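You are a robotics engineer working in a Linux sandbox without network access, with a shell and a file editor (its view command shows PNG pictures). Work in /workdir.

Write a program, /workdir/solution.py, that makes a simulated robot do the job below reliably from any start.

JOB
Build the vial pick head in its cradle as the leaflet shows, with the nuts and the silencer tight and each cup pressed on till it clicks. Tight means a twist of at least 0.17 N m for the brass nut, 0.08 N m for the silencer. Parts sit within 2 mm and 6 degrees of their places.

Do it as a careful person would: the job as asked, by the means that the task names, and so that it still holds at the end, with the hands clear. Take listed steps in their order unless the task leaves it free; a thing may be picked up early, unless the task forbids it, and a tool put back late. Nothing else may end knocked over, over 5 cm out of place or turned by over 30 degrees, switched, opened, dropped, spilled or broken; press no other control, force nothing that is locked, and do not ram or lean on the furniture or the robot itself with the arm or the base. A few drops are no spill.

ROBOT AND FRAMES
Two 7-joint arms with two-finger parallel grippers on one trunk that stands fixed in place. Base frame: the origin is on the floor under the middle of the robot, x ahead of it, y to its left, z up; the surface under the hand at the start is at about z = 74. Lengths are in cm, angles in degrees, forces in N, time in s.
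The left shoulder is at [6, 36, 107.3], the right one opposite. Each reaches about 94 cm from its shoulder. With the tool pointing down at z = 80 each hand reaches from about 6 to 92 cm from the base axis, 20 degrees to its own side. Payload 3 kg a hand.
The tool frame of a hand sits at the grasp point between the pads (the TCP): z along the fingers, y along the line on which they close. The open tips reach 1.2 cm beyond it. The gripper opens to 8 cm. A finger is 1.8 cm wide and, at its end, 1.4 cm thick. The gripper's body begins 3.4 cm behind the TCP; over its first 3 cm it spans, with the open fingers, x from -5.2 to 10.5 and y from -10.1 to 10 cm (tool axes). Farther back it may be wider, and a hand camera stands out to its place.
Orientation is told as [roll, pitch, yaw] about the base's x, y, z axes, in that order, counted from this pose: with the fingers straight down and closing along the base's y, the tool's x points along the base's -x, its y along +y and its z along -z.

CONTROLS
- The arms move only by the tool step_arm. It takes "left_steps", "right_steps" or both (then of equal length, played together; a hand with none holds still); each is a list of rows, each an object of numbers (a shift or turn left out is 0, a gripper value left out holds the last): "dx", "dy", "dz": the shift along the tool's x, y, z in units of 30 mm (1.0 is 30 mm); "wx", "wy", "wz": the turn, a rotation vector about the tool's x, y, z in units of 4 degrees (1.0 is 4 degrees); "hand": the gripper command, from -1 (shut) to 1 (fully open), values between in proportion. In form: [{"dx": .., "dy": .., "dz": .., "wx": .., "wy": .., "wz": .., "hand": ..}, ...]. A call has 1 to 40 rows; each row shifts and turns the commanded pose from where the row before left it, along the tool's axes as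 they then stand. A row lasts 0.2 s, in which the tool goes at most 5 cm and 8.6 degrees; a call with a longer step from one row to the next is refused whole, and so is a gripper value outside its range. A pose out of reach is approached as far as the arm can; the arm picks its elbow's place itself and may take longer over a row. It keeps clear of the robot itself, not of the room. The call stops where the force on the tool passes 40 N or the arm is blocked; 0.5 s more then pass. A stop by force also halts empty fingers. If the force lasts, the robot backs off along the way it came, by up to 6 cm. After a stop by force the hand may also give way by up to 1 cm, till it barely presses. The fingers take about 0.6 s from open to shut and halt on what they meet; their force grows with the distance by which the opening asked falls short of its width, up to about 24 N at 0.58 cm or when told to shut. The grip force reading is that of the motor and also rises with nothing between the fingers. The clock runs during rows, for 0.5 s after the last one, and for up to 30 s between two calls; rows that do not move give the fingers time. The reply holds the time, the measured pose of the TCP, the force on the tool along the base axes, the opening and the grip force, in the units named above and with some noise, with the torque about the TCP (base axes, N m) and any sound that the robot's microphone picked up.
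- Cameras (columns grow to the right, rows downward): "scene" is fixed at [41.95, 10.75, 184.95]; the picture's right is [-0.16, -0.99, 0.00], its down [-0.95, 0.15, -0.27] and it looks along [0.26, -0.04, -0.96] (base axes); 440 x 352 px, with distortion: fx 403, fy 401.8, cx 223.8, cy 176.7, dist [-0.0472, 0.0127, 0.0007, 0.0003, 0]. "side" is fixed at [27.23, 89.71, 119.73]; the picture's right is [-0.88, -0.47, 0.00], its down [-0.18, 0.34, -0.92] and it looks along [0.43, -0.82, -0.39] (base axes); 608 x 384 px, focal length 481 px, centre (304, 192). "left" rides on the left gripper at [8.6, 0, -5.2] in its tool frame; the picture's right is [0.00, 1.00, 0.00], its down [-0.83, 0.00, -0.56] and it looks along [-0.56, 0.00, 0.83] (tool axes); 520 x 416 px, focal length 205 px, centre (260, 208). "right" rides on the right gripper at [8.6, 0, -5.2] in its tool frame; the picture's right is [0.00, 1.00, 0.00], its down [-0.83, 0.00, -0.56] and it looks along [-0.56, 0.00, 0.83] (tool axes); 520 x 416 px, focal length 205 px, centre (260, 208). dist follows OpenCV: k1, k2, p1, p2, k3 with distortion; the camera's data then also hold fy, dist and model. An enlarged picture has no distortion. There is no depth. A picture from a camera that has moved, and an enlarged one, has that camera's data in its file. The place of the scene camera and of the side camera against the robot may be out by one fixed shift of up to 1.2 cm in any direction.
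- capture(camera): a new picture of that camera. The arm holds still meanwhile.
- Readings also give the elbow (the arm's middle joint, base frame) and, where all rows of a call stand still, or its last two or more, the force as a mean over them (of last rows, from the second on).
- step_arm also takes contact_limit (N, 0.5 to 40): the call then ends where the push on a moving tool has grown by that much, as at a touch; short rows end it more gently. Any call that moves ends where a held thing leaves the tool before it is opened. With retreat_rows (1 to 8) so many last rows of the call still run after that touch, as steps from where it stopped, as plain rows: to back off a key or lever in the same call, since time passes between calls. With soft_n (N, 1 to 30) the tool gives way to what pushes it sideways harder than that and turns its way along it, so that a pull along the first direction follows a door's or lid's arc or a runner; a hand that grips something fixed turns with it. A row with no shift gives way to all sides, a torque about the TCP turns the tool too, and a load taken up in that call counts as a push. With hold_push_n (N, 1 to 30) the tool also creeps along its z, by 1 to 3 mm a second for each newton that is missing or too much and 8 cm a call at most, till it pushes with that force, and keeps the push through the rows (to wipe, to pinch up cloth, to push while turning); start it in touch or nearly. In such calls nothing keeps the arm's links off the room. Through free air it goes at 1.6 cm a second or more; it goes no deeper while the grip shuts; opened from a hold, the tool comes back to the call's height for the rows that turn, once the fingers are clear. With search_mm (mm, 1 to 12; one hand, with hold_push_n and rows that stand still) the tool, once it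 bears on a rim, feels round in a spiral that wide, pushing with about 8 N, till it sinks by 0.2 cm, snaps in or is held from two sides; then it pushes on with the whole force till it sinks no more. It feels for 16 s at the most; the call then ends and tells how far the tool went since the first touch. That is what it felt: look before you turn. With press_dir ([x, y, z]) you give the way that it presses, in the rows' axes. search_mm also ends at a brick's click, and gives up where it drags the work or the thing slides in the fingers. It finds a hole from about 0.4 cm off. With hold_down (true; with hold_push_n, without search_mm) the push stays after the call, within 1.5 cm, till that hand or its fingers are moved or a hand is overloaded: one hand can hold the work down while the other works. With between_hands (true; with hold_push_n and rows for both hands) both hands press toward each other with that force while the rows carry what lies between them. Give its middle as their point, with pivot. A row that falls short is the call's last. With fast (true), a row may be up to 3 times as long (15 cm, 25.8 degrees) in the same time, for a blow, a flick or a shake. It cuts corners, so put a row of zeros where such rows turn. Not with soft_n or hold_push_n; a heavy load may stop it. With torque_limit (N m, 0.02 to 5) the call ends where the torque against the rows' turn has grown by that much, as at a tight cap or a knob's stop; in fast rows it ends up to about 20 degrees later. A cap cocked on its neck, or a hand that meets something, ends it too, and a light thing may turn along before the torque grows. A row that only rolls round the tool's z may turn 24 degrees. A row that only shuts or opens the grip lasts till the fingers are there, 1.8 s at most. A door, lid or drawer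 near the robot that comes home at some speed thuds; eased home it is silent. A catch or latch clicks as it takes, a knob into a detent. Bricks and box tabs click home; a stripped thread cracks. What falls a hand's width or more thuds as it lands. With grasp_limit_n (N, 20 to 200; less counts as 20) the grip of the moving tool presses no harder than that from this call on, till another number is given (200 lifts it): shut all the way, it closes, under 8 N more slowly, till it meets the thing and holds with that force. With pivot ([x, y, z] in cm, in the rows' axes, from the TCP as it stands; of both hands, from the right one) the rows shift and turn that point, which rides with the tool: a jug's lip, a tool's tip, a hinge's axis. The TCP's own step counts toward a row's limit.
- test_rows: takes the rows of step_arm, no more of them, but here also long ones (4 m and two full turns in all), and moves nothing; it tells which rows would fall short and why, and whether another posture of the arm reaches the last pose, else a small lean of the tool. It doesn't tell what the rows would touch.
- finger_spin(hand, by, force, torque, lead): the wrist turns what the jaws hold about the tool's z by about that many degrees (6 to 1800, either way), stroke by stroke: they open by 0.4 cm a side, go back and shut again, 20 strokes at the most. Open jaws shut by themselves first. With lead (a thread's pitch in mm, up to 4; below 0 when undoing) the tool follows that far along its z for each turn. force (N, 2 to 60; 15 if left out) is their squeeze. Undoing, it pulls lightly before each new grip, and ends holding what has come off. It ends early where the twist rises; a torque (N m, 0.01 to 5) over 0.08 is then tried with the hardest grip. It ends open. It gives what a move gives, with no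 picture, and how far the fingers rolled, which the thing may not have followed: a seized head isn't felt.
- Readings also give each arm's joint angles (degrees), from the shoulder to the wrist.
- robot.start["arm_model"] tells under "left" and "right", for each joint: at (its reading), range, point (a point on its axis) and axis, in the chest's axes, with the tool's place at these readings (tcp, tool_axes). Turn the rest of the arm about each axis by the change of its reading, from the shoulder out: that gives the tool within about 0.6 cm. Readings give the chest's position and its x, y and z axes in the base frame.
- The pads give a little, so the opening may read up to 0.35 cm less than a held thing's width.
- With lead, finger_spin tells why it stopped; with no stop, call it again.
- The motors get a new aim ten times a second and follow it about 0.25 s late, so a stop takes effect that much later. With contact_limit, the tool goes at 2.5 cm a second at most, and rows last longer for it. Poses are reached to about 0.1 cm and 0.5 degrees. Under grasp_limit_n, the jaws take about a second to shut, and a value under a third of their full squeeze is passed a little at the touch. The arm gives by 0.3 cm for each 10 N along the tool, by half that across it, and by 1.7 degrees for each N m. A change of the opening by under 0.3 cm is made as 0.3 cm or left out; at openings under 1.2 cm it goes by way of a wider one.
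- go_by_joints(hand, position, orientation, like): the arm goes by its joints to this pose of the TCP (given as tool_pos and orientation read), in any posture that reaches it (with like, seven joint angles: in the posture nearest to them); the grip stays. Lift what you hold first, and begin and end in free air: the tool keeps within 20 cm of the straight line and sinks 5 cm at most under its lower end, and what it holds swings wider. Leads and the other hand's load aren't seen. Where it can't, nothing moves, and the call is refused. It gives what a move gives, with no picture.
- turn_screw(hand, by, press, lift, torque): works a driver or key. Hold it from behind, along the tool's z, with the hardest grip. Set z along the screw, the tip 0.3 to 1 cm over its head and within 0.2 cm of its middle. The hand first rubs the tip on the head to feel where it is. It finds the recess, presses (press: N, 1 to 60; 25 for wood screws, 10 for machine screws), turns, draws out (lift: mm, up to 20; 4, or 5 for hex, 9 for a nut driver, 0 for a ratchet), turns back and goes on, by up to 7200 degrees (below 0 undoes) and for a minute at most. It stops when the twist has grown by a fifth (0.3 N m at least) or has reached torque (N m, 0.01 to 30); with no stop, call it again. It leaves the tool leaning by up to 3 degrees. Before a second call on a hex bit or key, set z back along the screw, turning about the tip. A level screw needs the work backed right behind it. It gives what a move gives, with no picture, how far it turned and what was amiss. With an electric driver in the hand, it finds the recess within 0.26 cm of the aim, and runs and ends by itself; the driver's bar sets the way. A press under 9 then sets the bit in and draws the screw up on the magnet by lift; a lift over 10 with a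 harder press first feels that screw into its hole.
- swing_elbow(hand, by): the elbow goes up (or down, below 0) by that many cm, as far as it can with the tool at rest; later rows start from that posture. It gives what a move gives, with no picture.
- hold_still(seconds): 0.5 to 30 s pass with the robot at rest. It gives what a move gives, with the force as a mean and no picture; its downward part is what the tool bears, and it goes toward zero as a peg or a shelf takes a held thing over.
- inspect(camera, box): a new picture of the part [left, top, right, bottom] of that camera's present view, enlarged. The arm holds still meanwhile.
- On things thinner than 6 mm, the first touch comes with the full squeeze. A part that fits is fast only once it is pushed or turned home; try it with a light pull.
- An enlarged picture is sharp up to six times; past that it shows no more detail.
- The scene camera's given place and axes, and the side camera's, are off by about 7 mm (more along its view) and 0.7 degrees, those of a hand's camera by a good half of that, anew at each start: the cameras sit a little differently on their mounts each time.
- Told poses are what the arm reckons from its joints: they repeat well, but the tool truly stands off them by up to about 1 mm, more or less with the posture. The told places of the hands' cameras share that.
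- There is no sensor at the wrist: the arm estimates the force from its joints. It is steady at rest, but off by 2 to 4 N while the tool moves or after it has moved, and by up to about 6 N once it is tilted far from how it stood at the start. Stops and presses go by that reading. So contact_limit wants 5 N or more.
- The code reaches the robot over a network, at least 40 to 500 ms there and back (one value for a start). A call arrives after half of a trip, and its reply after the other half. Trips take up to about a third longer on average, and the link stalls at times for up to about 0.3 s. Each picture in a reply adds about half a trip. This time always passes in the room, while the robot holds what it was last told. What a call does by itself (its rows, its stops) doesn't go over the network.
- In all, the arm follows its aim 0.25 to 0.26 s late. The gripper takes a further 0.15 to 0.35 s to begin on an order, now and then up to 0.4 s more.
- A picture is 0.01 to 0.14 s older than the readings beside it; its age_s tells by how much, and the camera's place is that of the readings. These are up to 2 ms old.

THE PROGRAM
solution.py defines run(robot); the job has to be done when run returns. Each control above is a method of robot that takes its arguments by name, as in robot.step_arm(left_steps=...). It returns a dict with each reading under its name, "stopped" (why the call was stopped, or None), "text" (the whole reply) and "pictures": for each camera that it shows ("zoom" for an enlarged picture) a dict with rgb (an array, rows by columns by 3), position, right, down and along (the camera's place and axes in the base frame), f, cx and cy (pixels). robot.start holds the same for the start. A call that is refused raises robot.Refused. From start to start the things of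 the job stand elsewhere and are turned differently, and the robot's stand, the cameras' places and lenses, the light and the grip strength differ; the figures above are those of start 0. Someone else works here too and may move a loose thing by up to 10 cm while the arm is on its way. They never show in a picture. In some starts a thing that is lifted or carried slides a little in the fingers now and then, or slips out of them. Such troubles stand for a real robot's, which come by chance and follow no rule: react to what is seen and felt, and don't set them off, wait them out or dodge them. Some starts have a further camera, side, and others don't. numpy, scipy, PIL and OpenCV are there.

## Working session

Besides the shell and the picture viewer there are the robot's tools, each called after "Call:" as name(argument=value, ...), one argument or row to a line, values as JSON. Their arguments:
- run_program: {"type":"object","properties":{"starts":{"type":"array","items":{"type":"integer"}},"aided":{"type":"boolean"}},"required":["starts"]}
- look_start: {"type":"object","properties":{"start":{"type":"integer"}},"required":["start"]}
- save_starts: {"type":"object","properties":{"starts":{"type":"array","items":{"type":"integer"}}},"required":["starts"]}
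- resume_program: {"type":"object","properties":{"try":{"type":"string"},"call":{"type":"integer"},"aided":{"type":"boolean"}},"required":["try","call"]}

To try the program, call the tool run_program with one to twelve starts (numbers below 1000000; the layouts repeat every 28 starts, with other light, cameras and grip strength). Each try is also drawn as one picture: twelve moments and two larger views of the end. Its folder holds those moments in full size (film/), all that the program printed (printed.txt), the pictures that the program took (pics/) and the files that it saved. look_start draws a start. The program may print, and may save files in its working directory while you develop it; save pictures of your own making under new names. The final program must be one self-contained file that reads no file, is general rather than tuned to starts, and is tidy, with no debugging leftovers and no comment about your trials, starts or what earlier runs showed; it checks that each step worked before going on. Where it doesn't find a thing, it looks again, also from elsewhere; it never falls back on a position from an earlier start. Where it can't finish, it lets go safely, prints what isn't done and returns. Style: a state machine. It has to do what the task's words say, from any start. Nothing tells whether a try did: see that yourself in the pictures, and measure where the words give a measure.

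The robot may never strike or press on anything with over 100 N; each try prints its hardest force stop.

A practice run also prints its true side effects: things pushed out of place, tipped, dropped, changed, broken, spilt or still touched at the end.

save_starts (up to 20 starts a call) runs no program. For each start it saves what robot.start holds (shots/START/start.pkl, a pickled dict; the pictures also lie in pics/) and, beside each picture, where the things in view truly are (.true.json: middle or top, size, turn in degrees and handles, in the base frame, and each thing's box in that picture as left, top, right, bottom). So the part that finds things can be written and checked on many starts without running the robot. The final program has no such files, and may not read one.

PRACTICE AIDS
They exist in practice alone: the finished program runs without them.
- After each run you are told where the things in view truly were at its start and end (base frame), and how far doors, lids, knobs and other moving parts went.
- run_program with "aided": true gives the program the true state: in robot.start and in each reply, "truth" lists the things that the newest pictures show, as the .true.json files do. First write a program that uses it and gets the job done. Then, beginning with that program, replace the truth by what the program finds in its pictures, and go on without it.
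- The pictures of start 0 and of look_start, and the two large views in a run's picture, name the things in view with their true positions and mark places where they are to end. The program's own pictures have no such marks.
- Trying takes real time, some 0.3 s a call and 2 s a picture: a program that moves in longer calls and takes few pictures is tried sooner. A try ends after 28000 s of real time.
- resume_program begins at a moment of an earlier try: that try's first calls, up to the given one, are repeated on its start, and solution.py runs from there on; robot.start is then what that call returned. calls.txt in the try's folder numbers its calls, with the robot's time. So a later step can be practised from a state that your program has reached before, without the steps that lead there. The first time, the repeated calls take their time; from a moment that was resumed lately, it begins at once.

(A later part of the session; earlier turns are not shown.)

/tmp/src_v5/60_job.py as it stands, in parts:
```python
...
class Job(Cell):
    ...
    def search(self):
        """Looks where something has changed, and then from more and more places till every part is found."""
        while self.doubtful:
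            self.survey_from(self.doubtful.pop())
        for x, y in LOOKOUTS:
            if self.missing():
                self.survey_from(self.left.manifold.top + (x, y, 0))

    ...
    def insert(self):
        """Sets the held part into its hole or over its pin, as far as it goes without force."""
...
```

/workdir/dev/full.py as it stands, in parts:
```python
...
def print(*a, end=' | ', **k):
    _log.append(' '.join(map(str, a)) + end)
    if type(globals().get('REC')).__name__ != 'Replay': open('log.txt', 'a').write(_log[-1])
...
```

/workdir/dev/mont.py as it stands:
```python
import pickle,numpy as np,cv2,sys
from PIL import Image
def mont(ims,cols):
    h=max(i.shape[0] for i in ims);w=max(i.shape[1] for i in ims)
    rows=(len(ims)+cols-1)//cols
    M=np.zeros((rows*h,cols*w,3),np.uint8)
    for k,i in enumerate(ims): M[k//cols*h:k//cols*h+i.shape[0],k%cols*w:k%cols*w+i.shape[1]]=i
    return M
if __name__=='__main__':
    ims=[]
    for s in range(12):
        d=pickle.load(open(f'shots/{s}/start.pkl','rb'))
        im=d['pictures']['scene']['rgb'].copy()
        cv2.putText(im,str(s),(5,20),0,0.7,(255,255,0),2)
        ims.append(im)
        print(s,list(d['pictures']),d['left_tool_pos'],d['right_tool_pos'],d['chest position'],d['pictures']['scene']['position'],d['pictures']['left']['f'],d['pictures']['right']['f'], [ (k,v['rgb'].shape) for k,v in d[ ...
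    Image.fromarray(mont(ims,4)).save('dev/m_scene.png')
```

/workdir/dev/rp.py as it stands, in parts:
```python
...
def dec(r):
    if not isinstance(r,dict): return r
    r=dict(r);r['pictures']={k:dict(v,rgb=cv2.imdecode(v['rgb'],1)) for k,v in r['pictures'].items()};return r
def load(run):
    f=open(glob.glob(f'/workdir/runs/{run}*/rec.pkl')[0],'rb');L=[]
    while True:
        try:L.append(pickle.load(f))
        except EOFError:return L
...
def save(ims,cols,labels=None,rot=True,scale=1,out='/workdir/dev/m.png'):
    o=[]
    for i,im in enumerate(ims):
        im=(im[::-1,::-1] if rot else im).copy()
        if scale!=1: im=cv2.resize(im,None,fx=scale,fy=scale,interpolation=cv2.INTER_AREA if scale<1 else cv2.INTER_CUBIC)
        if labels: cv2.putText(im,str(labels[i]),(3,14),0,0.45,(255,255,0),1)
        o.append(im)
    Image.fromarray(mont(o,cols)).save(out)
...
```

```bash
cd /workdir; cat > dev/sumlog.py <<'E'
import sys,re,glob,numpy as np
sys.path.insert(0,'/workdir/dev')
from rp import load
for d in sorted(sum((glob.glob(f'/workdir/runs/{a}*') for a in sys.argv[1:]),[])):
    run=d.split('/')[-1];t=open(d+'/log.txt').read();print('==',run)
    for m in re.finditer(r'\[(\d+) (\d+)s (\w+)\] ([^\n]*?)(?=\[\d+ \d+s \w+\]|\n|$)',t):
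        b=m[4]
        if re.search(r'\w+: ',b.split('calls')[0]) or m[3]=='recover' or 'seek' in b or b.count('short')>1 or b.count('pressed')>1 or 'mouth None' in b: print('  ',m[0][:330])
    for k,pat in dict(pick=r'pick (\w+) \d+ ([\d.]+)',confirm=r'confirm (\w+)[^\[]*\[[^\]]*\] ([\d.]+)').items():
        o={}
        for a,b in re.findall(pat,t):o.setdefault(a,[]).append(float(b))
        print('  ',k,{a:min(b) for a,b in o.items()},end='')
    print('  hold',min(map(float,re.findall(r'hold \[[^\]]*\] [\d.]+ ([\d.]+)',t))))
    L=load(run)
    for i,(n,k,r) in enumerate(L):
        if isinstance(r,str):print('   refused',i,r[:100]);continue
        s=r.get('stopped') or ''
        if s and n=='step_arm' and 'contact_limit' not in k and 'search_mm' not in k: print('   stop',i,{x:(len(y) if x.endswith('steps') else y) for x,y in k.items()},s[:140])
        if r.get('heard') and r['heard'] not in('snap',) and 'click' not in str(r['heard']): print('   heard',i,r['heard'])
E
python3 dev/sumlog.py 028
```

```text
== 028_start11
   [123 178s gather] pick cup 0 1.0 | gather: the cup did not come up with the right hand | 
   [129 189s recover] 
   [184 284s insert] hold [-0.01 -0.02  0.05] 0.2 0.85 | mouth [-0.02  0.04  0.  ] | short 1.18 | short 0.01 | 
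   [251 406s fetch] fetch: the keeper plate did not come up with the left hand | 
   [259 418s recover] 
   pick {'spacer': 1.0, 'cup': 1.0, 'nut': 0.92, 'stem': 0.72, 'silencer': 1.0}   confirm {'stem': 0.88, 'keeper': 0.84, 'nut': 0.73, 'silencer': 1.0, 'spacer': 0.71, 'cup': 0.9}  hold 0.62
   stop 258 {'left_steps': 4} stopped in row 4 (left hand): the held thing left the tool; the commanded pose is now the measured one
== 028_start2
   [169 303s insert] hold [-0.   -0.01  0.01] 0.1 0.9 | mouth [0.01 0.01 0.  ] | short 1.16 | short 0.02 | 
   pick {'cup': 1.0, 'spacer': 1.0, 'nut': 0.95, 'stem': 0.78, 'silencer': 0.99}   confirm {'stem': 0.85, 'keeper': 0.85, 'nut': 0.74, 'silencer': 0.99, 'spacer': 0.74, 'cup': 0.98}  hold 0.71
   stop 430 {'left_steps': 1, 'grasp_limit_n': 20} stopped in row 1 (left hand): the force on the tool passed its limit at 40 N (the readings are from after the stop); the commanded pose is n
   stop 489 {'left_steps': 1, 'grasp_limit_n': 20} stopped in row 1 (left hand): the force on the tool passed its limit at 40 N (the readings are from after the stop); the commanded pose is n
== 028_start6
   [317 700s fasten] spin 1030.0 None [77.   20.96 82.11]  | spin 0.0 the arm was blocked; the commanded pose is now the measured one [77.   20.88 81.83]  | fasten: the left arm was stopped: stopped in row 2 (right hand): the arm was blocked (forearm on something outside); the commanded pose is now the measured one | 
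   [322 771s recover] 
   pick {'spacer': 1.0, 'cup': 1.0, 'nut': 0.95, 'stem': 0.76, 'silencer': 0.99}   confirm {'stem': 0.86, 'keeper': 0.85, 'nut': 0.71, 'silencer': 0.98, 'spacer': 0.74, 'cup': 0.95}  hold 0.71
   stop 322 {'left_steps': 5} stopped in row 2 (right hand): the arm was blocked (forearm on something outside); the commanded pose is now the measured one
== 028_start9
   [0 0s calibrate] calibrate: the left camera saw too little of the manifold | 
   [27 43s recover] 
   [27 43s calibrate] calibrate: the left camera saw too little of the manifold | 
   [53 86s recover] 
   [149 258s gather] pick cup 0 0.0 | gather: a cup is not where it was seen | 
   [152 263s recover] 
   pick {'spacer': 1.0, 'cup': 0.0, 'nut': 0.98, 'stem': 0.74, 'silencer': 0.99}   confirm {'stem': 0.83, 'keeper': 0.83, 'nut': 0.76, 'silencer': 1.0, 'spacer': 0.74, 'cup': 0.93}  hold 0.8
```

```bash
cd /workdir/dev; ./cl 028_start6 300-332 260; python3 - <<'E'
from rp import *
L=load('028_start6')
for i in (150,180,190,200,250,300,316,318,319,320,321,322,323,324,325,330):
    n,k,r=L[i]
    if 'right_tool_pos' in r: print(i,n,r['right_tool_pos'],r['right_joint angles'],r['right_elbow'],r['right_force'],'| L',r['left_joint angles'],r['left_elbow'])
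print(L[320][2]['text'][:900]); print(L[322][2]['text'][:900])
E
```

```text
300 672s {L: 4} [77.05, 2.76, 81.91] [0.1, 0.0, -22.6] F [1.6, 1.1, 0.2] w 3.2 0.0  the right forearm leant on something, up to 23 N=
301 673s {L: 1, 'grasp_limit_n': 200} [77.06, 2.87, 81.93] [0.0, 0.0, -22.6] F [1.4, 3.4, 0.1] w 2.0 38.0  the right forearm leant on something, up to 25 N=
302 676s {L: 13} [77.03, 2.85, 81.93] [0.0, 0.1, -42.5] F [-2.3, 1.7, -0.3] w 2.0 38.0  the right forearm leant on something, up to 24 N=
303 678s {L: 1, 'grasp_limit_n': 200} [76.96, 2.8, 81.94] [-0.1, 0.0, -42.5] F [0.2, -0.2, -0.3] w 3.4 0.2  the right forearm leant on something, up to 24 N=
304 679s {L: 5} [77.03, 2.75, 85.42] [-0.1, 0.0, -42.5] F [0.1, -0.7, -0.4] w 3.4 0.0  the right forearm leant on something, up to 25 N=
305 inspect {}
306 683s {L: 12} [57.43, 5.18, 80.29] [0.2, 0.4, -60.3] F [0.7, -0.4, -0.2] w 3.4 0.0  the right forearm leant on something, up to 35 N= hardest press of base, trunk or arm so far=35 N
308 inspect {}
309 688s {L: 15, cl: 9} [57.49, 5.09, 75.77] [0.2, 0.4, -60.3] F [0.2, -0.4, 1.8] w 3.4 0.0  the right forearm leant on something, up to 28 N= hardest press of base, trunk or arm so far=35 N
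310 689s {L: 1, 'grasp_limit_n': 200} [57.44, 5.07, 75.77] [0.1, 0.3, -60.3] F [0.0, -0.9, 1.5] w 2.0 38.1  the right forearm leant on something, up to 27 N= hardest press of base, trunk or arm so far=35 N
311 690s {L: 1} [57.4, 5.06, 76.56] [0.2, 0.3, -60.3] F [0.0, -1.6, -0.4] w 2.0 37.8  the right forearm leant on something, up to 29 N= hardest press of base, trunk or arm so far=35 N
312 694s {L: 22} [77.12, 21.09, 84.38] [0.1, -0.2, -89.9] F [-0.2, -1.4, -0.1] w 2.0 37.9  the right forearm leant on something, up to 32 N= hardest press of base, trunk or arm so far=35 N
314 inspect {}
315 697s {L: 4} [76.89, 21.0, 83.16] [0.1, -0.2, -89.9] F [1.3, -1.3, -0.4] w 2.0 38.2  the right forearm leant on something, up to 27 N= hardest press of base, trunk or arm so far=35 N
316 698s {L: 1} [77.01, 20.97, 83.22] [0.1, -0.2, -89.9] F [1.0, -1.2, -0.7] w 2.0 37.9  the right forearm leant on something, up to 26 N= hardest press of base, trunk or arm so far=35 N
317 700s {L: 8, cl: 6} [77.01, 21.0, 82.37] [0.1, -0.2, -89.9] F [-1.6, 1.0, 1.8] w 2.0 37.7 stopped in row 6 (left hand): the force on the tool changed  the right forearm leant on something, up to 29 N= hardest press of base, trunk or arm so far=35 N 
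318 761s finger {'hand': 'left', 'by': 1800, 'force': 15, 'torque': 0.25, 'lead': 1.0} [77.0, 20.96, 82.11] [0.0, 0.1, 139.2] F [1.1, -0.9, 0.0] w 3.24 0.2  the right forearm leant on something, up to 46 N= hardest press of base, trunk or arm so far=46 N finge
319 762s {L: 1} [76.96, 20.99, 81.87] [0.0, 0.1, 139.3] F [1.3, -0.5, 0.6] w 3.24 0.1  the right forearm leant on something, up to 39 N= hardest press of base, trunk or arm so far=46 N
320 767s finger {'hand': 'left', 'by': 1800, 'force': 15, 'torque': 0.25, 'lead': 1.0} [77.0, 20.88, 81.83] [-0.1, 0.1, 139.2] F [0.4, -1.7, -5.0] w 2.04 18.2 the arm was blocked; the commanded pose is now the measured  the right forearm leant on something, up
321 769s {L: 1, 'grasp_limit_n': 200} [76.96, 20.85, 81.91] [-0.1, 0.2, 139.2] F [0.6, -0.4, -0.7] w 3.44 0.1  the right forearm leant on something, up to 41 N= hardest press of base, trunk or arm so far=54 N stops so far=1
322 771s {L: 5} [76.99, 20.79, 82.39] [-0.1, 0.1, 139.2] F [-1.2, -0.5, -0.7] w 3.44 0.0 stopped in row 2 (right hand): the arm was blocked (forearm  the right forearm leant on something, up to 48 N= hardest press of base, trunk or arm so far=54 N stops so far
323 773s {L: 1, 'grasp_limit_n': 200} [77.03, 20.9, 82.28] [-0.1, 0.1, 139.2] F [-1.2, -0.4, -0.1] w 4.64 0.0  hardest press of base, trunk or arm so far=54 N stops so far=2
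324 774s {L: 5} [77.06, 20.89, 85.34] [-0.2, 0.1, 139.2] F [0.9, 0.8, -2.1] w 4.64 0.1  hardest press of base, trunk or arm so far=54 N stops so far=2
325 inspect {}
326 780s {L: 21} [77.02, 20.91, 85.11] [0.1, -0.3, -90.4] F [0.1, 0.3, 0.3] w 3.44 0.0  hardest press of base, trunk or arm so far=54 N stops so far=2
327 782s {L: 9, cl: 8.0} [77.03, 20.94, 82.02] [0.0, -0.2, -90.4] F [-0.6, -0.5, 0.4] w 3.44 0.1  hardest press of base, trunk or arm so far=54 N stops so far=2
328 844s finger {'hand': 'left', 'by': 1800, 'force': 15, 'torque': 0.25, 'lead': 1.0} [76.93, 21.01, 81.88] [-0.5, -0.5, 138.9] F [0.6, 0.3, -1.6] w 3.28 0.1  hardest press of base, trunk or arm so far=54 N stops so far=2 fingers rolled=1030.0 strokes=7
329 845s {L: 1} [77.03, 20.9, 81.8] [0.0, -0.3, 138.9] F [1.1, -0.4, 0.8] w 3.28 0.1  hardest press of base, trunk or arm so far=54 N stops so far=2
330 870s finger {'hand': 'left', 'by': 1800, 'force': 15, 'torque': 0.25, 'lead': 1.0} [77.01, 20.97, 81.86] [0.0, 0.0, -148.8] F [0.6, -1.2, -0.3] w 3.28 0.0 the twist at the wrist rose to the torque asked for hardest press of base, trunk or arm so far=54 N s
331 872s {L: 4} [77.01, 21.03, 81.81] [0.0, -0.1, -128.7] F [0.8, -2.3, -0.3] w 3.28 0.0  hardest press of base, trunk or arm so far=54 N stops so far=2
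332 873s {L: 1, 'grasp_limit_n': 200} [77.01, 21.01, 81.83] [0.0, -0.1, -128.8] F [1.0, -2.5, -0.2] w 2.0 37.5  hardest press of base, trunk or arm so far=54 N stops so far=2
150 step_arm [78.46, -17.57, 80.0] [12.8, 55.8, 2.0, 72.9, -2.1, 51.0, 5.5] [35.92, -28.89, 118.18] [-0.5, -1.1, 0.5] | L [-7.8, -33.1, 1.1, 159.8, 0.6, 53.2, -32.2] [-4.2, 34.38, 138.31]
180 step_arm [90.2, -11.6, 75.67] [5.3, 86.3, 19.2, 41.3, -59.1, 12.9, -137.6] [37.59, -30.3, 101.59] [0.8, -0.8, -0.9] | L [-7.7, -33.1, 1.0, 159.8, 0.6, 53.2, -32.2] [-4.2, 34.51, 138.3]
190 step_arm [41.78, -35.9, 99.46] [-138.6, 40.7, 133.8, 160.1, -31.1, 50.4, -25.5] [-2.32, -51.21, 135.0] [0.8, 1.2, -0.3] | L [-7.7, -33.1, 1.0, 159.8, 0.6, 53.2, -32.2] [-4.2, 34.51, 138.3]
200 hold_still [40.01, -40.0, 101.34] [-138.8, 46.8, 132.7, 157.2, -36.7, 64.2, -2.2] [-4.51, -53.2, 133.02] [0.4, 0.6, 0.6] | L [13.5, 57.6, 13.7, 65.1, -13.3, 58.8, -62.2] [35.7, 26.9, 117.5]
250 step_arm [40.01, -40.0, 101.35] [-138.6, 47.0, 132.5, 157.2, -36.9, 64.3, -2.0] [-4.4, -53.29, 132.91] [1.6, 1.6, 0.4] | L [6.2, 55.1, 14.8, 74.4, -15.3, 52.7, -65.3] [36.09, 30.6, 118.79]
300 step_arm [40.0, -39.96, 101.37] [-138.0, 47.3, 132.0, 157.1, -37.5, 64.7, -1.5] [-4.4, -53.6, 132.8] [0.1, 0.3, -1.0] | L [24.9, 64.0, 0.4, 54.6, -0.6, 61.4, 2.8] [34.98, 22.49, 113.7]
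316 step_arm [39.98, -39.93, 101.36] [-137.9, 47.4, 131.9, 157.1, -37.6, 64.7, -1.4] [-4.4, -53.6, 132.8] [-0.2, 0.4, -0.8] | L [3.4, 48.8, 11.1, 81.6, -10.7, 50.5, -72.3] [35.0, 32.71, 121.98]
318 finger_spin [39.97, -39.91, 101.36] [-137.8, 47.5, 131.8, 157.0, -37.8, 64.9, -1.3] [-4.41, -53.71, 132.69] [0.2, -0.3, -0.6] | L [-13.9, 56.2, 35.1, 79.8, -35.7, 55.1, -190.9] [36.29, 38.61, 119.31]
319 step_arm [39.97, -39.91, 101.37] [-137.8, 47.5, 131.8, 157.0, -37.8, 64.9, -1.3] [-4.41, -53.71, 132.69] [0.1, -0.3, -0.6] | L [-13.9, 56.4, 35.0, 80.0, -35.8, 54.8, -190.9] [36.3, 38.61, 119.2]
320 finger_spin [40.01, -40.1, 101.29] [-138.0, 47.3, 131.8, 157.0, -37.9, 64.8, -1.2] [-4.41, -53.61, 132.79] [-0.3, 0.8, -0.5] | L [-13.7, 56.4, 34.9, 79.9, -35.9, 54.9, -190.9] [36.28, 38.51, 119.21]
321 step_arm [40.01, -40.09, 101.29] [-138.0, 47.3, 131.8, 157.0, -37.9, 64.8, -1.2] [-4.41, -53.61, 132.79] [-0.3, 0.8, -0.6] | L [-13.8, 56.3, 35.0, 80.1, -35.8, 54.7, -190.9] [36.29, 38.6, 119.19]
322 step_arm [39.95, -40.2, 101.27] [-140.6, 45.4, 134.1, 157.3, -35.6, 63.4, -3.1] [-4.49, -52.31, 133.6] [0.9, -0.2, -1.2] | L [-13.9, 55.9, 35.2, 80.1, -35.6, 55.1, -191.0] [36.21, 38.59, 119.42]
323 step_arm [39.95, -40.19, 101.28] [-140.6, 45.5, 134.1, 157.3, -35.6, 63.4, -3.0] [-4.49, -52.31, 133.6] [0.9, -0.3, -1.1] | L [-13.9, 56.0, 35.1, 80.0, -35.6, 55.1, -191.1] [36.21, 38.59, 119.42]
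324 step_arm [39.96, -40.19, 101.28] [-140.6, 45.5, 134.1, 157.3, -35.6, 63.4, -3.0] [-4.49, -52.31, 133.6] [0.9, -0.2, -1.2] | L [-14.7, 53.2, 36.4, 80.6, -34.4, 57.3, -191.6] [35.6, 38.72, 120.88]
330 finger_spin [39.96, -40.19, 101.28] [-140.4, 45.6, 133.9, 157.3, -35.8, 63.5, -2.9] [-4.5, -52.41, 133.49] [0.9, -1.7, -0.6] | L [-6.3, 52.8, 24.0, 80.7, -24.4, 51.7, -124.3] [35.89, 35.89, 120.39]
time_s: 767.1
left_tool_pos: [77.0, 20.88, 81.83]
left_orientation: [-0.1, 0.1, 139.2]
left_force: [0.4, -1.7, -5.0]
left_mean force: [-1.62, -0.71, 0.57]
left_wrist_torque: [0.05, 0.05, 0.02]
left_gripper_width: 2.04
left_grip_force: 18.2
left_joint angles: [-13.7, 56.4, 34.9, 79.9, -35.9, 54.9, -190.9]
left_elbow: [36.28, 38.51, 119.21]
right_tool_pos: [40.01, -40.1, 101.29]
right_orientation: [-0.4, 0.5, 24.6]
right_force: [-0.3, 0.8, -0.5]
right_mean force: [0.14, -0.28, -0.59]
right_wrist_torque: [-0.27, 0.11, 0.02]
right_gripper_width: 3.4
right_grip_force: 0.0
right_joint angles: [-138.0, 47.3, 131.8, 157.0, -37.9, 64.8, -1.2]
right_elbow: [-4.41, -53.61, 132.79]
the right forearm leant on something, up to 54 N
chest position: [0.01, 0.14, 107.3]
chest axes: [[1.0, 0.0, -0.0002], [0.0, 1.0, -0.0012], [0.0002, 0.0012, 1.0]]
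hardest press of base, trunk or arm so far: 54 N
stops so 
time_s: 771.0
left_tool_pos: [76.99, 20.79, 82.39]
left_orientation: [-0.1, 0.1, 139.2]
left_force: [-1.2, -0.5, -0.7]
left_wrist_torque: [0.01, -0.11, 0.12]
left_gripper_width: 3.44
left_grip_force: 0.0
left_joint angles: [-13.9, 55.9, 35.2, 80.1, -35.6, 55.1, -191.0]
left_elbow: [36.21, 38.59, 119.42]
right_tool_pos: [39.95, -40.2, 101.27]
right_orientation: [-0.4, 0.6, 24.5]
right_force: [0.9, -0.2, -1.2]
right_wrist_torque: [-0.06, 0.05, -0.03]
right_gripper_width: 3.4
right_grip_force: 0.1
right_joint angles: [-140.6, 45.4, 134.1, 157.3, -35.6, 63.4, -3.1]
right_elbow: [-4.49, -52.31, 133.6]
left joints allow a turn about the tool's z of: [20.0, -340.0]
the right forearm leant on something, up to 48 N
chest position: [-0.01, -0.0, 107.3]
chest axes: [[1.0, 0.0, 0.0], [0.0, 1.0, 0.0], [0.0, 0.0, 1.0]]
hardest press of base, trunk or arm so far: 54 N
stops so far: 2
stopped in row 2 (
```

View /workdir/runs/028_start6/film.png

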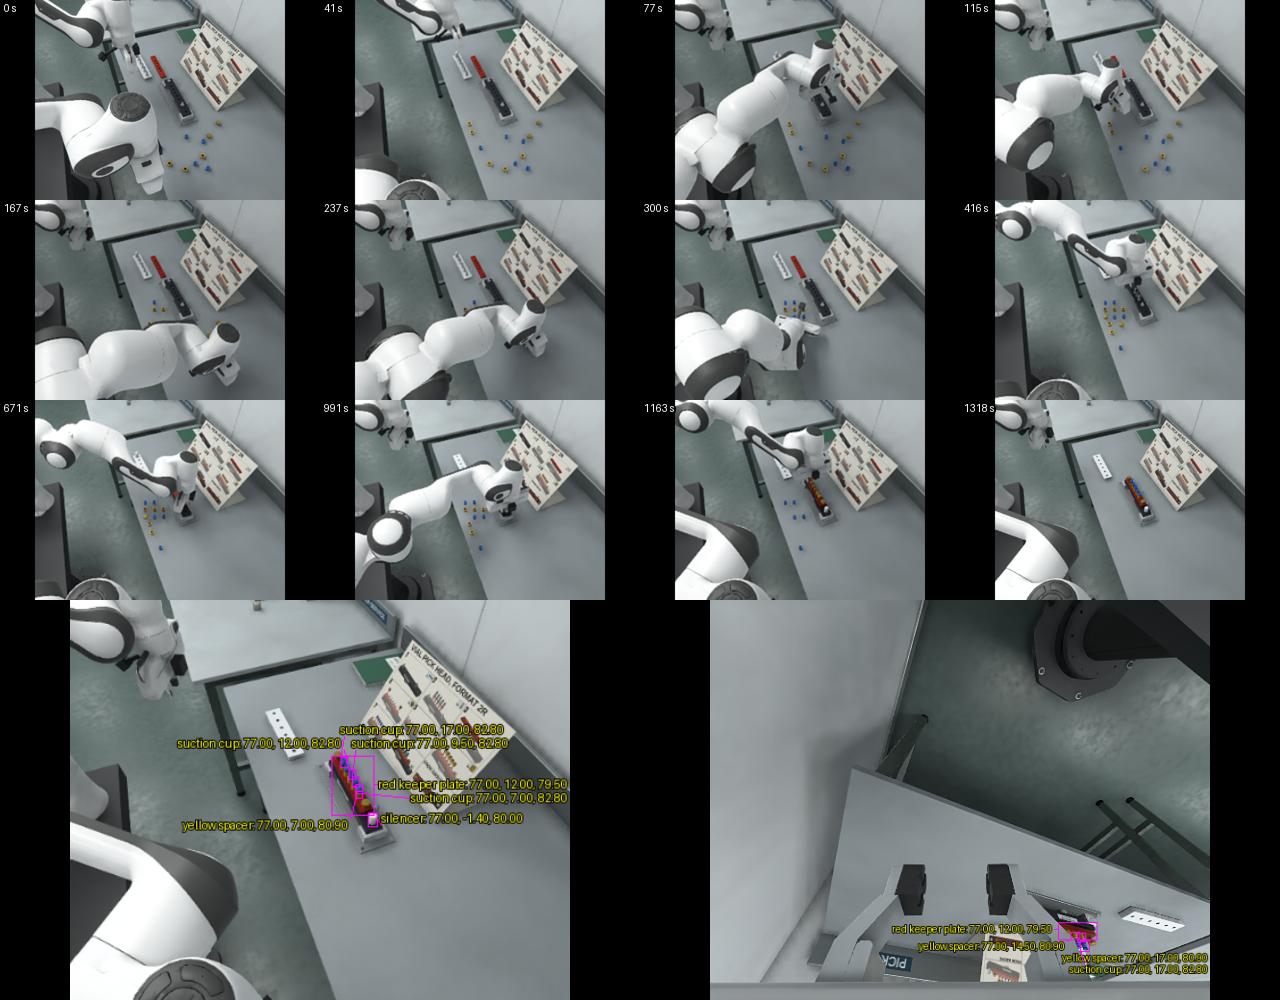

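```bash
cd /workdir/dev; python3 - <<'E'
from rp import *
import glob,re
for d in sorted(glob.glob('/workdir/runs/0*/rec.pkl')):
    run=d.split('/')[-2]
    if int(run[:3])<15: continue
    L=load(run);hits=[]
    for i,(n,k,r) in enumerate(L):
        if isinstance(r,dict):
            m=re.findall(r'the (\w+ [\w ]+?) leant on (.*), up to (\d+) N',r.get('text',''))
            if m: hits.append((i,m))
    if hits: print(run,len(hits),hits[:3],hits[-1])
L=load('028_start6');s=L[0][2]
print({k:(np.round(v['position'],1)) for k,v in s['pictures'].items()})
for i in range(176,200):
    n,k,r=L[i]
    if 'right_tool_pos' in r: print(i,n[:6],{x:(len(y) if x.endswith('steps') else y) for x,y in k.items()},r['right_tool_pos'],r['right_orientation'],r['right_joint angles'],r['right_elbow'],re.findall('leant.*',r['text']))
E
```

```text
028_start6 25 [(295, [('right forearm', 'something', '17')]), (296, [('right forearm', 'something', '11')]), (297, [('right forearm', 'something', '25')])] (322, [('right forearm', 'something', '48')])
{'scene': array([ 48.5, -47.9, 158.6]), 'right': array([ 40.5, -26.6, 107.5]), 'left': array([ 47.1,  15.6, 108.3]), 'side': array([  2.5,  73.4, 113.8])}
176 step_a {'right_steps': 40} [83.74, -10.39, 83.03] [-19.4, 36.6, 159.0] [7.9, 58.4, 8.8, 76.9, -62.7, 8.5, -96.2] [36.7, -30.49, 116.9] []
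177 step_a {'right_steps': 10} [86.83, -12.15, 78.93] [0.1, 45.0, -169.9] [6.6, 69.7, 8.1, 63.3, -68.9, 5.4, -117.0] [38.11, -31.1, 110.6] []
178 hold_s {'seconds': 0.5} [86.82, -12.13, 78.96] [0.1, 45.0, -169.9] [6.7, 69.6, 8.1, 63.4, -69.0, 5.4, -117.0] [38.11, -31.1, 110.6] []
180 step_a {'right_steps': 16, 'contact_limit': 9} [90.2, -11.6, 75.67] [0.1, 44.9, -169.9] [5.3, 86.3, 19.2, 41.3, -59.1, 12.9, -137.6] [37.59, -30.3, 101.59] []
181 step_a {'right_steps': 1, 'grasp_limit_n': 200} [90.21, -11.6, 75.69] [0.1, 45.0, -169.9] [5.3, 86.3, 19.1, 41.3, -59.2, 12.9, -137.6] [37.59, -30.3, 101.59] []
182 step_a {'right_steps': 1} [90.2, -11.59, 76.54] [0.1, 45.0, -169.9] [5.0, 84.3, 18.7, 43.5, -59.6, 12.7, -136.5] [37.91, -30.49, 102.69] []
183 step_a {'right_steps': 25} [63.33, -2.51, 78.3] [0.0, 45.2, -130.0] [22.0, 50.4, -3.4, 112.0, -46.0, -32.7, -159.4] [33.59, -25.4, 121.1] []
186 step_a {'right_steps': 1} [63.37, -2.51, 76.62] [0.1, 50.6, -129.8] [-0.8, 58.2, 25.4, 115.9, -21.9, -32.5, -201.8] [36.81, -32.92, 117.6] []
187 step_a {'right_steps': 6, 'contact_limit': 6} [63.32, -2.35, 75.74] [0.0, 51.2, -129.8] [-2.2, 60.6, 27.4, 115.1, -20.4, -32.9, -205.4] [37.2, -33.41, 116.51] []
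188 step_a {'right_steps': 1, 'grasp_limit_n': 200} [63.35, -2.4, 75.75] [-0.1, 51.1, -129.9] [-2.2, 60.4, 27.4, 115.1, -20.4, -32.8, -205.3] [37.2, -33.41, 116.51] []
189 step_a {'right_steps': 5} [61.74, -4.39, 77.73] [-0.6, 50.4, -129.8] [-7.2, 56.3, 30.3, 122.1, -19.8, -32.8, -207.8] [36.51, -35.7, 118.92] []
190 step_a {'right_steps': 40} [41.78, -35.9, 99.46] [0.1, -6.3, 47.6] [-138.6, 40.7, 133.8, 160.1, -31.1, 50.4, -25.5] [-2.32, -51.21, 135.0] []
191 step_a {'right_steps': 5} [39.23, -39.92, 100.88] [0.2, -0.7, 24.4] [-140.4, 48.4, 133.0, 159.2, -37.3, 63.3, -1.7] [-5.49, -53.3, 132.5] []
192 step_a {'right_steps': 1} [40.0, -40.01, 101.37] [0.0, 0.3, 24.9] [-138.8, 46.7, 132.7, 157.1, -36.6, 64.2, -2.2] [-4.41, -53.21, 132.98] []
193 step_a {'left_steps': 11} [40.01, -40.03, 101.34] [-0.1, 0.3, 24.9] [-138.9, 46.8, 132.7, 157.2, -36.7, 64.2, -2.2] [-4.51, -53.2, 133.02] []
194 hold_s {'seconds': 0.5} [40.0, -40.02, 101.35] [-0.1, 0.3, 24.9] [-138.9, 46.8, 132.7, 157.2, -36.7, 64.2, -2.2] [-4.51, -53.2, 133.02] []
196 step_a {'left_steps': 14, 'contact_limit': 9} [40.01, -40.01, 101.35] [-0.1, 0.3, 24.9] [-138.8, 46.8, 132.7, 157.2, -36.7, 64.2, -2.2] [-4.51, -53.2, 133.02] []
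197 step_a {'left_steps': 1, 'grasp_limit_n': 200} [40.01, -40.01, 101.35] [-0.1, 0.3, 24.9] [-138.8, 46.8, 132.7, 157.2, -36.7, 64.2, -2.2] [-4.51, -53.2, 133.02] []
198 step_a {'left_steps': 5} [40.01, -40.01, 101.35] [-0.1, 0.3, 24.9] [-138.8, 46.8, 132.7, 157.2, -36.7, 64.2, -2.2] [-4.51, -53.2, 133.02] []
199 step_a {'left_steps': 24} [40.02, -40.0, 101.34] [-0.1, 0.3, 24.9] [-138.8, 46.8, 132.7, 157.2, -36.7, 64.2, -2.2] [-4.51, -53.2, 133.02] []
```

```bash
cd /workdir/dev; python3 - <<'E'
from rp import *
L=load('028_start6');s=dec(L[0][2])
ims=[cv2.resize(s['pictures'][k]['rgb'],(760,500)) for k in('side','scene')]
save(ims,2,rot=False)
for i in range(284,300):
    n,k,r=L[i]
    if 'right_tool_pos' in r: print(i,n[:6],r['time_s'],r['right_tool_pos'],r['right_joint angles'],r['right_elbow'],r['right_force'],r['chest position'],[x for x in r if 'leant' in x])
import json
print(json.dumps(s['arm_model']['right'])[:1500])
E
ls ../runs/028_start6/ ../runs/028_start6/film | head -60 | tr '\n' ' '
```

```text
284 step_a 478.8 [40.0, -40.01, 101.35] [-138.4, 47.1, 132.4, 157.1, -37.0, 64.4, -1.9] [-4.39, -53.39, 132.91] [1.8, 1.0, -1.4] [-0.01, -0.01, 107.29] []
285 hold_s 479.9 [40.01, -40.01, 101.35] [-138.4, 47.1, 132.4, 157.1, -37.0, 64.4, -1.9] [-4.39, -53.39, 132.91] [1.9, 1.1, -1.4] [-0.01, -0.01, 107.29] []
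287 step_a 483.7 [40.01, -40.0, 101.35] [-138.4, 47.1, 132.4, 157.1, -37.0, 64.4, -1.9] [-4.39, -53.39, 132.91] [1.9, 1.0, -1.3] [-0.01, -0.01, 107.29] []
288 step_a 484.7 [40.01, -40.0, 101.35] [-138.4, 47.1, 132.4, 157.1, -37.0, 64.4, -1.9] [-4.39, -53.39, 132.91] [1.9, 1.0, -1.4] [-0.01, -0.01, 107.29] []
289 step_a 485.5 [40.01, -40.01, 101.34] [-138.4, 47.1, 132.4, 157.1, -37.0, 64.4, -1.9] [-4.39, -53.39, 132.91] [1.9, 1.1, -1.3] [-0.01, -0.01, 107.29] []
290 step_a 489.5 [40.0, -40.0, 101.35] [-138.4, 47.1, 132.3, 157.1, -37.1, 64.4, -1.9] [-4.39, -53.39, 132.91] [2.1, 0.0, -0.3] [-0.02, -0.01, 107.29] []
291 hold_s 490.5 [40.01, -40.01, 101.35] [-138.4, 47.1, 132.3, 157.1, -37.1, 64.4, -1.9] [-4.39, -53.39, 132.91] [2.2, 0.0, -0.3] [-0.01, -0.01, 107.29] []
293 step_a 492.2 [40.01, -40.0, 101.34] [-138.4, 47.1, 132.3, 157.1, -37.1, 64.4, -1.9] [-4.39, -53.39, 132.91] [2.2, 0.0, -0.3] [-0.01, -0.01, 107.29] []
294 step_a 493.6 [40.02, -40.0, 101.34] [-138.4, 47.1, 132.3, 157.1, -37.1, 64.4, -1.9] [-4.39, -53.39, 132.91] [1.8, -0.2, -0.4] [-0.0, -0.01, 107.29] []
295 finger 555.0 [40.01, -39.97, 101.36] [-138.2, 47.2, 132.2, 157.1, -37.2, 64.5, -1.7] [-4.38, -53.52, 132.81] [-0.3, 0.3, -0.9] [-0.01, 0.03, 107.29] ['the right forearm leant on something, up to 17 N']
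296 step_a 555.8 [40.01, -39.97, 101.36] [-138.2, 47.2, 132.2, 157.1, -37.2, 64.5, -1.7] [-4.38, -53.52, 132.81] [-0.2, 0.3, -0.9] [-0.01, 0.03, 107.29] ['the right forearm leant on something, up to 11 N']
297 finger 616.1 [40.01, -39.97, 101.36] [-138.1, 47.3, 132.0, 157.1, -37.4, 64.6, -1.6] [-4.4, -53.6, 132.8] [-0.2, 0.5, -1.0] [-0.01, 0.09, 107.29] ['the right forearm leant on something, up to 25 N']
298 step_a 616.8 [40.01, -39.97, 101.36] [-138.1, 47.3, 132.0, 157.1, -37.4, 64.6, -1.6] [-4.4, -53.6, 132.8] [-0.2, 0.5, -1.0] [-0.01, 0.08, 107.29] ['the right forearm leant on something, up to 20 N']
299 finger 670.8 [40.0, -39.96, 101.37] [-138.0, 47.3, 132.0, 157.1, -37.5, 64.7, -1.5] [-4.4, -53.6, 132.8] [0.0, 0.2, -1.0] [-0.01, 0.11, 107.29] ['the right forearm leant on something, up to 31 N']
{"at": [5.98, -14.84, 6.19, 142.39, 2.05, 52.52, 10.62], "range": [[-164.0, 164.0], [-99.0, 99.0], [-164.0, 164.0], [6.0, 174.0], [-164.0, 164.0], [-33.0, 179.0], [-209.0, 119.0]], "point": [[6.0, -36.0, 0.0], [6.0, -36.0, 0.0], [-2.05, -36.84, 30.55], [5.74, -35.13, 32.65], [40.52, -28.24, 15.74], [40.52, -28.24, 15.74], [49.14, -26.6, 5.02]], "axis": [[0.0, 0.0, 1.0], [-0.1042, 0.9946, 0.0], [-0.2548, -0.0267, 0.9666], [-0.2072, 0.9779, -0.0276], [0.7782, 0.1477, -0.6103], [-0.1859, 0.9826, 0.0007], [-0.0024, 0.0002, -1.0]], "slides": [false, false, false, false, false, false, false], "tcp": [49.11, -26.6, -4.98], "tool_axes": [[-1.0, -0.0016, 0.0024], [-0.0016, 1.0, 0.0002], [-0.0024, 0.0002, -1.0]]}
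../runs/028_start6/: calls.txt film film.png log.txt pics printed.txt rec.pkl snap_0_calibrate.pkl snap_103_relay.pkl snap_110_gather.pkl snap_110_survey.pkl snap_116_relay.pkl snap_123_gather.pkl snap_123_survey.pkl snap_129_relay.pkl snap_136_gather.pkl snap_136_survey.pkl snap_142_relay.pkl snap_149_gather.pkl snap_149_survey.pkl snap_155_relay.pkl snap_162_gather.pkl snap_162_survey.pkl snap_168_relay.pkl snap_175_gather.pkl snap_175_survey.pkl snap_182_relay.pkl snap_189_fetch.pkl snap_189_gather.pkl snap_189_survey.pkl snap_198_insert.pkl snap_205_confirm.pkl snap_206_fetch.pkl snap_212_insert.pkl snap_222_confirm.pkl snap_223_fetch.pkl snap_229_insert.pkl snap_236_confirm.pkl snap_237_fetch.pkl snap_243_insert.pkl snap_251_confirm.pkl snap_252_fetch.pkl snap_258_insert.pkl snap_265_confirm.pkl snap_266_fetch.pkl snap_273_insert.pkl snap_282_confirm.pkl snap_283_fetch.pkl snap_289_insert.pkl snap_294_fasten.pkl snap_304_confirm.pkl snap_305_fetch.pkl snap_311_insert.pkl snap_317_fasten.pkl snap_322_recover.pkl snap_324_confirm.pkl snap_325_fasten.pkl snap_335_confirm.pkl snap_336_fetch.pkl 
```

View /workdir/dev/m.png

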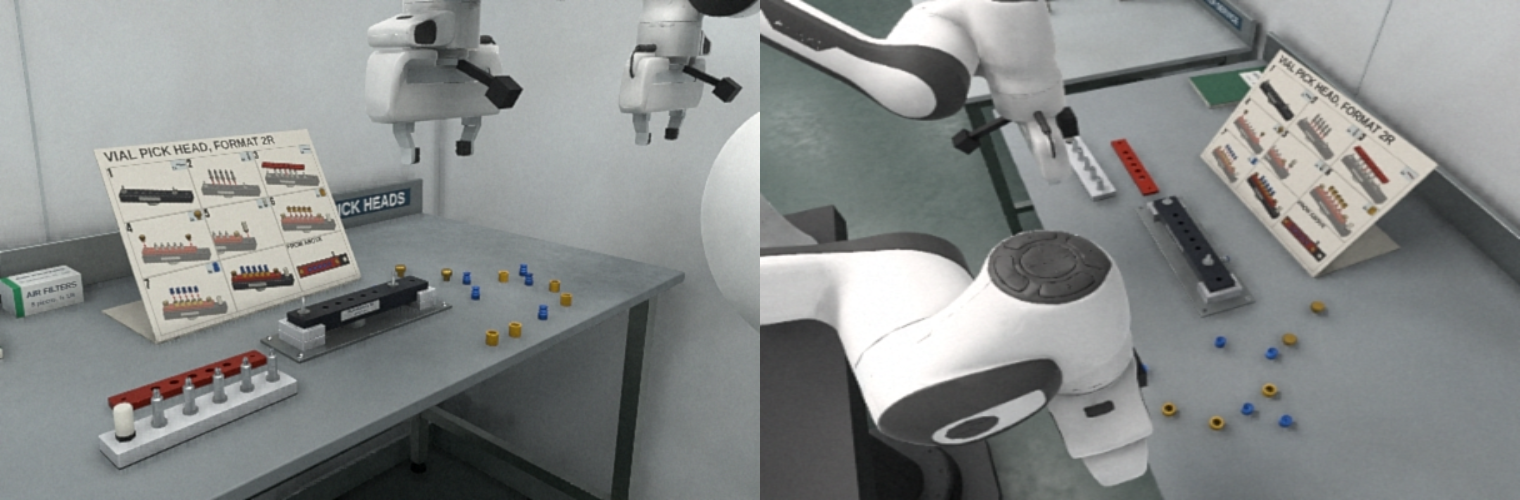

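```bash
cd /workdir/dev; python3 - <<'E'
from rp import *
import glob,re
for d in sorted(glob.glob('/workdir/runs/0*/rec.pkl')):
    run=d.split('/')[-2]
    if run[:3] not in('019','021','022','023','027','028'): continue
    L=load(run)
    for h,s in(('left',1),('right',-1)):
        R=[(i,r) for i,(n,k,r) in enumerate(L) if isinstance(r,dict) and h+'_elbow' in r]
        E=np.array([r[h+'_elbow'] for i,r in R]);J=np.array([r[h+'_joint angles'] for i,r in R]);P=np.array([r[h+'_tool_pos'] for i,r in R])
        a=(E[:,1]*s).argmax()
        print(run,h,'elbow out',E[a],'call',R[a][0],'in',(E[:,1]*s).min(),'tool out',(P[:,1]*s).max(),'J1',J[:,0].min(),J[:,0].max(),'J3',J[:,2].min(),J[:,2].max(),'J5',J[:,4].min(),J[:,4].max(),'J6',J[:,5].min())
E
```

```text
019_start0 left elbow out [ 28.41  41.91 130.3 ] call 299 in 12.91 tool out 50.37 J1 -15.1 42.8 J3 -7.7 36.3 J5 -36.1 4.0 J6 18.0
019_start0 right elbow out [ -4.9  -39.11 137.89] call 327 in 15.81 tool out 39.99 J1 0.6 38.6 J3 -13.5 23.5 J5 -21.8 11.6 J6 30.8
019_start7 left elbow out [ 28.89  40.82 130.12] call 309 in 14.91 tool out 44.0 J1 -14.3 36.9 J3 -2.8 35.4 J5 -36.6 5.2 J6 18.1
019_start7 right elbow out [ -4.71 -39.59 137.91] call 178 in 15.91 tool out 40.02 J1 -9.6 40.9 J3 -14.8 51.8 J5 -60.2 11.1 J6 15.2
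021_start7 left elbow out [ 28.58  58.11 115.6 ] call 101 in 30.8 tool out 49.13 J1 -136.4 22.7 J3 -19.3 130.1 J5 -158.7 42.3 J6 19.1
021_start7 right elbow out [ -4.68 -39.5  137.9 ] call 0 in 31.1 tool out 39.98 J1 7.1 19.0 J3 -14.6 1.8 J5 -10.2 -8.0 J6 36.1
022_start7 left elbow out [ 26.21  60.38 115.3 ] call 8 in 11.5 tool out 43.66 J1 -65.0 62.5 J3 -21.2 104.1 J5 -163.7 5.9 J6 -7.1
022_start7 right elbow out [ -4.69 -39.4  138.01] call 0 in 39.4 tool out 40.02 J1 7.1 7.1 J3 -14.3 -14.2 J5 -9.5 -9.5 J6 54.1
023_start4 left elbow out [ 38.3   39.3  111.21] call 269 in 17.61 tool out 40.16 J1 -14.4 32.2 J3 -6.1 35.7 J5 -36.8 4.5 J6 1.8
023_start4 right elbow out [ -4.5  -40.1  137.91] call 184 in 13.7 tool out 40.2 J1 -6.7 47.6 J3 -16.7 23.2 J5 -21.2 11.8 J6 29.3
023_start8 left elbow out [ 37.31  41.71 114.59] call 242 in 13.79 tool out 47.49 J1 -14.5 40.7 J3 -11.8 35.3 J5 -36.8 4.2 J6 19.3
023_start8 right elbow out [ -4.69 -38.51 138.09] call 1 in 8.11 tool out 40.04 J1 -133.6 37.0 J3 -11.5 135.3 J5 -146.4 73.1 J6 5.0
027_start7 left elbow out [ 32.58  50.   120.1 ] call 146 in 11.51 tool out 40.01 J1 -40.1 94.1 J3 -78.4 55.5 J5 -138.3 50.2 J6 13.1
027_start7 right elbow out [ -4.69 -39.4  138.01] call 0 in 27.3 tool out 39.99 J1 -23.6 18.4 J3 -14.3 33.8 J5 -23.2 12.3 J6 36.0
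028_start11 left elbow out [ 27.6   40.39 131.4 ] call 329 in 13.21 tool out 44.75 J1 -14.5 40.6 J3 -6.4 35.6 J5 -36.9 5.1 J6 18.7
028_start11 right elbow out [ -4.5  -38.17 138.1 ] call 32 in 15.7 tool out 40.04 J1 -7.8 44.3 J3 -11.5 22.0 J5 -20.4 11.5 J6 -3.9
028_start2 left elbow out [ 28.49  43.7  129.69] call 316 in 15.31 tool out 51.57 J1 -20.7 36.9 J3 -4.2 35.3 J5 -36.5 4.7 J6 4.7
028_start2 right elbow out [ -4.79 -39.11 138.  ] call 349 in 16.3 tool out 40.06 J1 1.6 41.9 J3 -13.4 23.4 J5 -21.3 10.8 J6 18.0
028_start6 left elbow out [ 31.    43.99 126.79] call 340 in 17.79 tool out 51.71 J1 -19.8 32.4 J3 -4.0 36.4 J5 -36.7 5.2 J6 18.2
028_start6 right elbow out [ -4.41 -53.71 132.69] call 318 in 10.09 tool out 40.2 J1 -140.6 49.0 J3 -10.1 144.0 J5 -69.0 73.4 J6 -32.9
028_start9 left elbow out [ 32.99  44.81 123.51] call 388 in 15.4 tool out 55.41 J1 -20.1 35.7 J3 -17.1 35.5 J5 -36.5 6.1 J6 15.8
028_start9 right elbow out [ -4.8  -41.61 137.6 ] call 236 in 8.61 tool out 40.09 J1 -17.4 61.5 J3 -20.8 28.0 J5 -40.7 15.1 J6 18.4
```

```bash
cd /workdir/dev; ls /workdir/shots | tr '\n' ' '; python3 - <<'E'
from rp import *
import pickle,glob
ims=[];lab=[]
for n in range(14):
    try: s=pickle.load(open(f'/workdir/shots/{n}/start.pkl','rb'))
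    except Exception as e: continue
    k='side' if 'side' in s['pictures'] else 'scene'
    ims.append(cv2.resize(np.asarray(s['pictures'][k]['rgb']),(390,260)));lab.append(f'{n} {k}')
    print(n,s['left_tool_pos'],s['right_tool_pos'],s['left_joint angles'],s['right_joint angles'])
save(ims,4,lab,rot=False)
E
```

```text
0 1 10 11 12 13 2 3 4 5 6 7 8 9 0 [57.73, 15.37, 107.34] [57.56, -24.95, 100.6] [17.9, 1.6, 3.9, 116.2, -0.1, 62.3, 21.7] [7.5, 0.9, 4.6, 127.6, -0.1, 51.5, 12.2]
1 [57.68, 19.08, 104.36] [50.81, -30.85, 104.71] [12.5, 0.9, 5.6, 121.6, -0.1, 57.4, 18.1] [1.6, -15.0, 4.8, 138.8, 1.5, 56.1, 5.4]
2 [59.3, 19.21, 101.32] [47.59, -30.03, 105.11] [11.6, 5.4, 6.0, 120.7, -0.7, 53.9, 17.9] [3.4, -20.8, 4.6, 143.7, 1.9, 57.0, 6.7]
3 [50.18, 25.6, 101.84] [50.43, -18.04, 104.95] [6.4, -12.3, 6.8, 140.7, 1.8, 51.6, 11.8] [16.5, -10.3, 5.3, 133.6, 1.3, 56.6, 21.2]
4 [48.84, 16.2, 103.89] [57.39, -23.71, 100.89] [18.2, -10.9, 6.4, 135.9, 1.5, 54.9, 23.6] [8.9, 0.9, 4.6, 127.2, -0.1, 51.9, 13.5]
5 [48.74, 18.23, 106.02] [51.5, -22.51, 103.75] [15.0, -13.9, 7.2, 135.6, 2.0, 58.2, 20.8] [11.0, -10.3, 5.4, 135.4, 1.2, 54.7, 15.6]
6 [55.76, 15.58, 103.24] [49.08, -26.62, 102.33] [15.8, 0.7, 6.5, 123.7, -0.1, 55.6, 22.3] [6.0, -14.8, 6.2, 142.4, 2.0, 52.5, 10.6]
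7 [59.91, 15.94, 105.25] [62.4, -30.99, 103.04] [15.8, 5.6, 4.7, 114.3, -0.5, 60.1, 20.8] [4.1, 5.5, 1.0, 117.9, -0.1, 56.7, 5.2]
8 [57.4, 26.55, 107.73] [46.36, -23.57, 104.75] [7.1, -4.5, 3.3, 122.9, 0.4, 61.6, 10.5] [10.1, -20.3, 6.8, 143.7, 2.8, 56.5, 14.9]
9 [55.49, 25.85, 109.26] [45.97, -26.59, 110.22] [6.0, -8.2, 5.4, 124.7, 0.9, 63.5, 10.9] [6.2, -25.5, 6.3, 139.9, 3.0, 65.6, 10.7]
10 [61.56, 23.8, 106.04] [52.82, -23.88, 100.7] [7.4, 4.2, 5.1, 114.9, -0.4, 60.9, 12.6] [9.0, -6.2, 5.5, 136.0, 0.8, 50.2, 14.0]
11 [63.47, 28.46, 103.8] [47.06, -25.3, 106.29] [5.6, 7.2, 2.0, 114.4, -0.2, 58.4, 7.7] [7.7, -21.0, 6.5, 142.0, 2.7, 58.9, 12.2]
12 [48.11, 20.81, 106.83] [59.63, -24.57, 103.78] [11.8, -17.1, 7.6, 137.5, 2.6, 59.5, 17.8] [7.3, 2.0, 4.8, 121.1, -0.2, 56.8, 12.2]
13 [59.69, 16.84, 104.62] [45.24, -27.18, 108.51] [14.9, 5.1, 4.9, 115.9, -0.5, 59.0, 20.0] [6.4, -26.3, 5.7, 143.2, 2.9, 62.9, 10.3]
```

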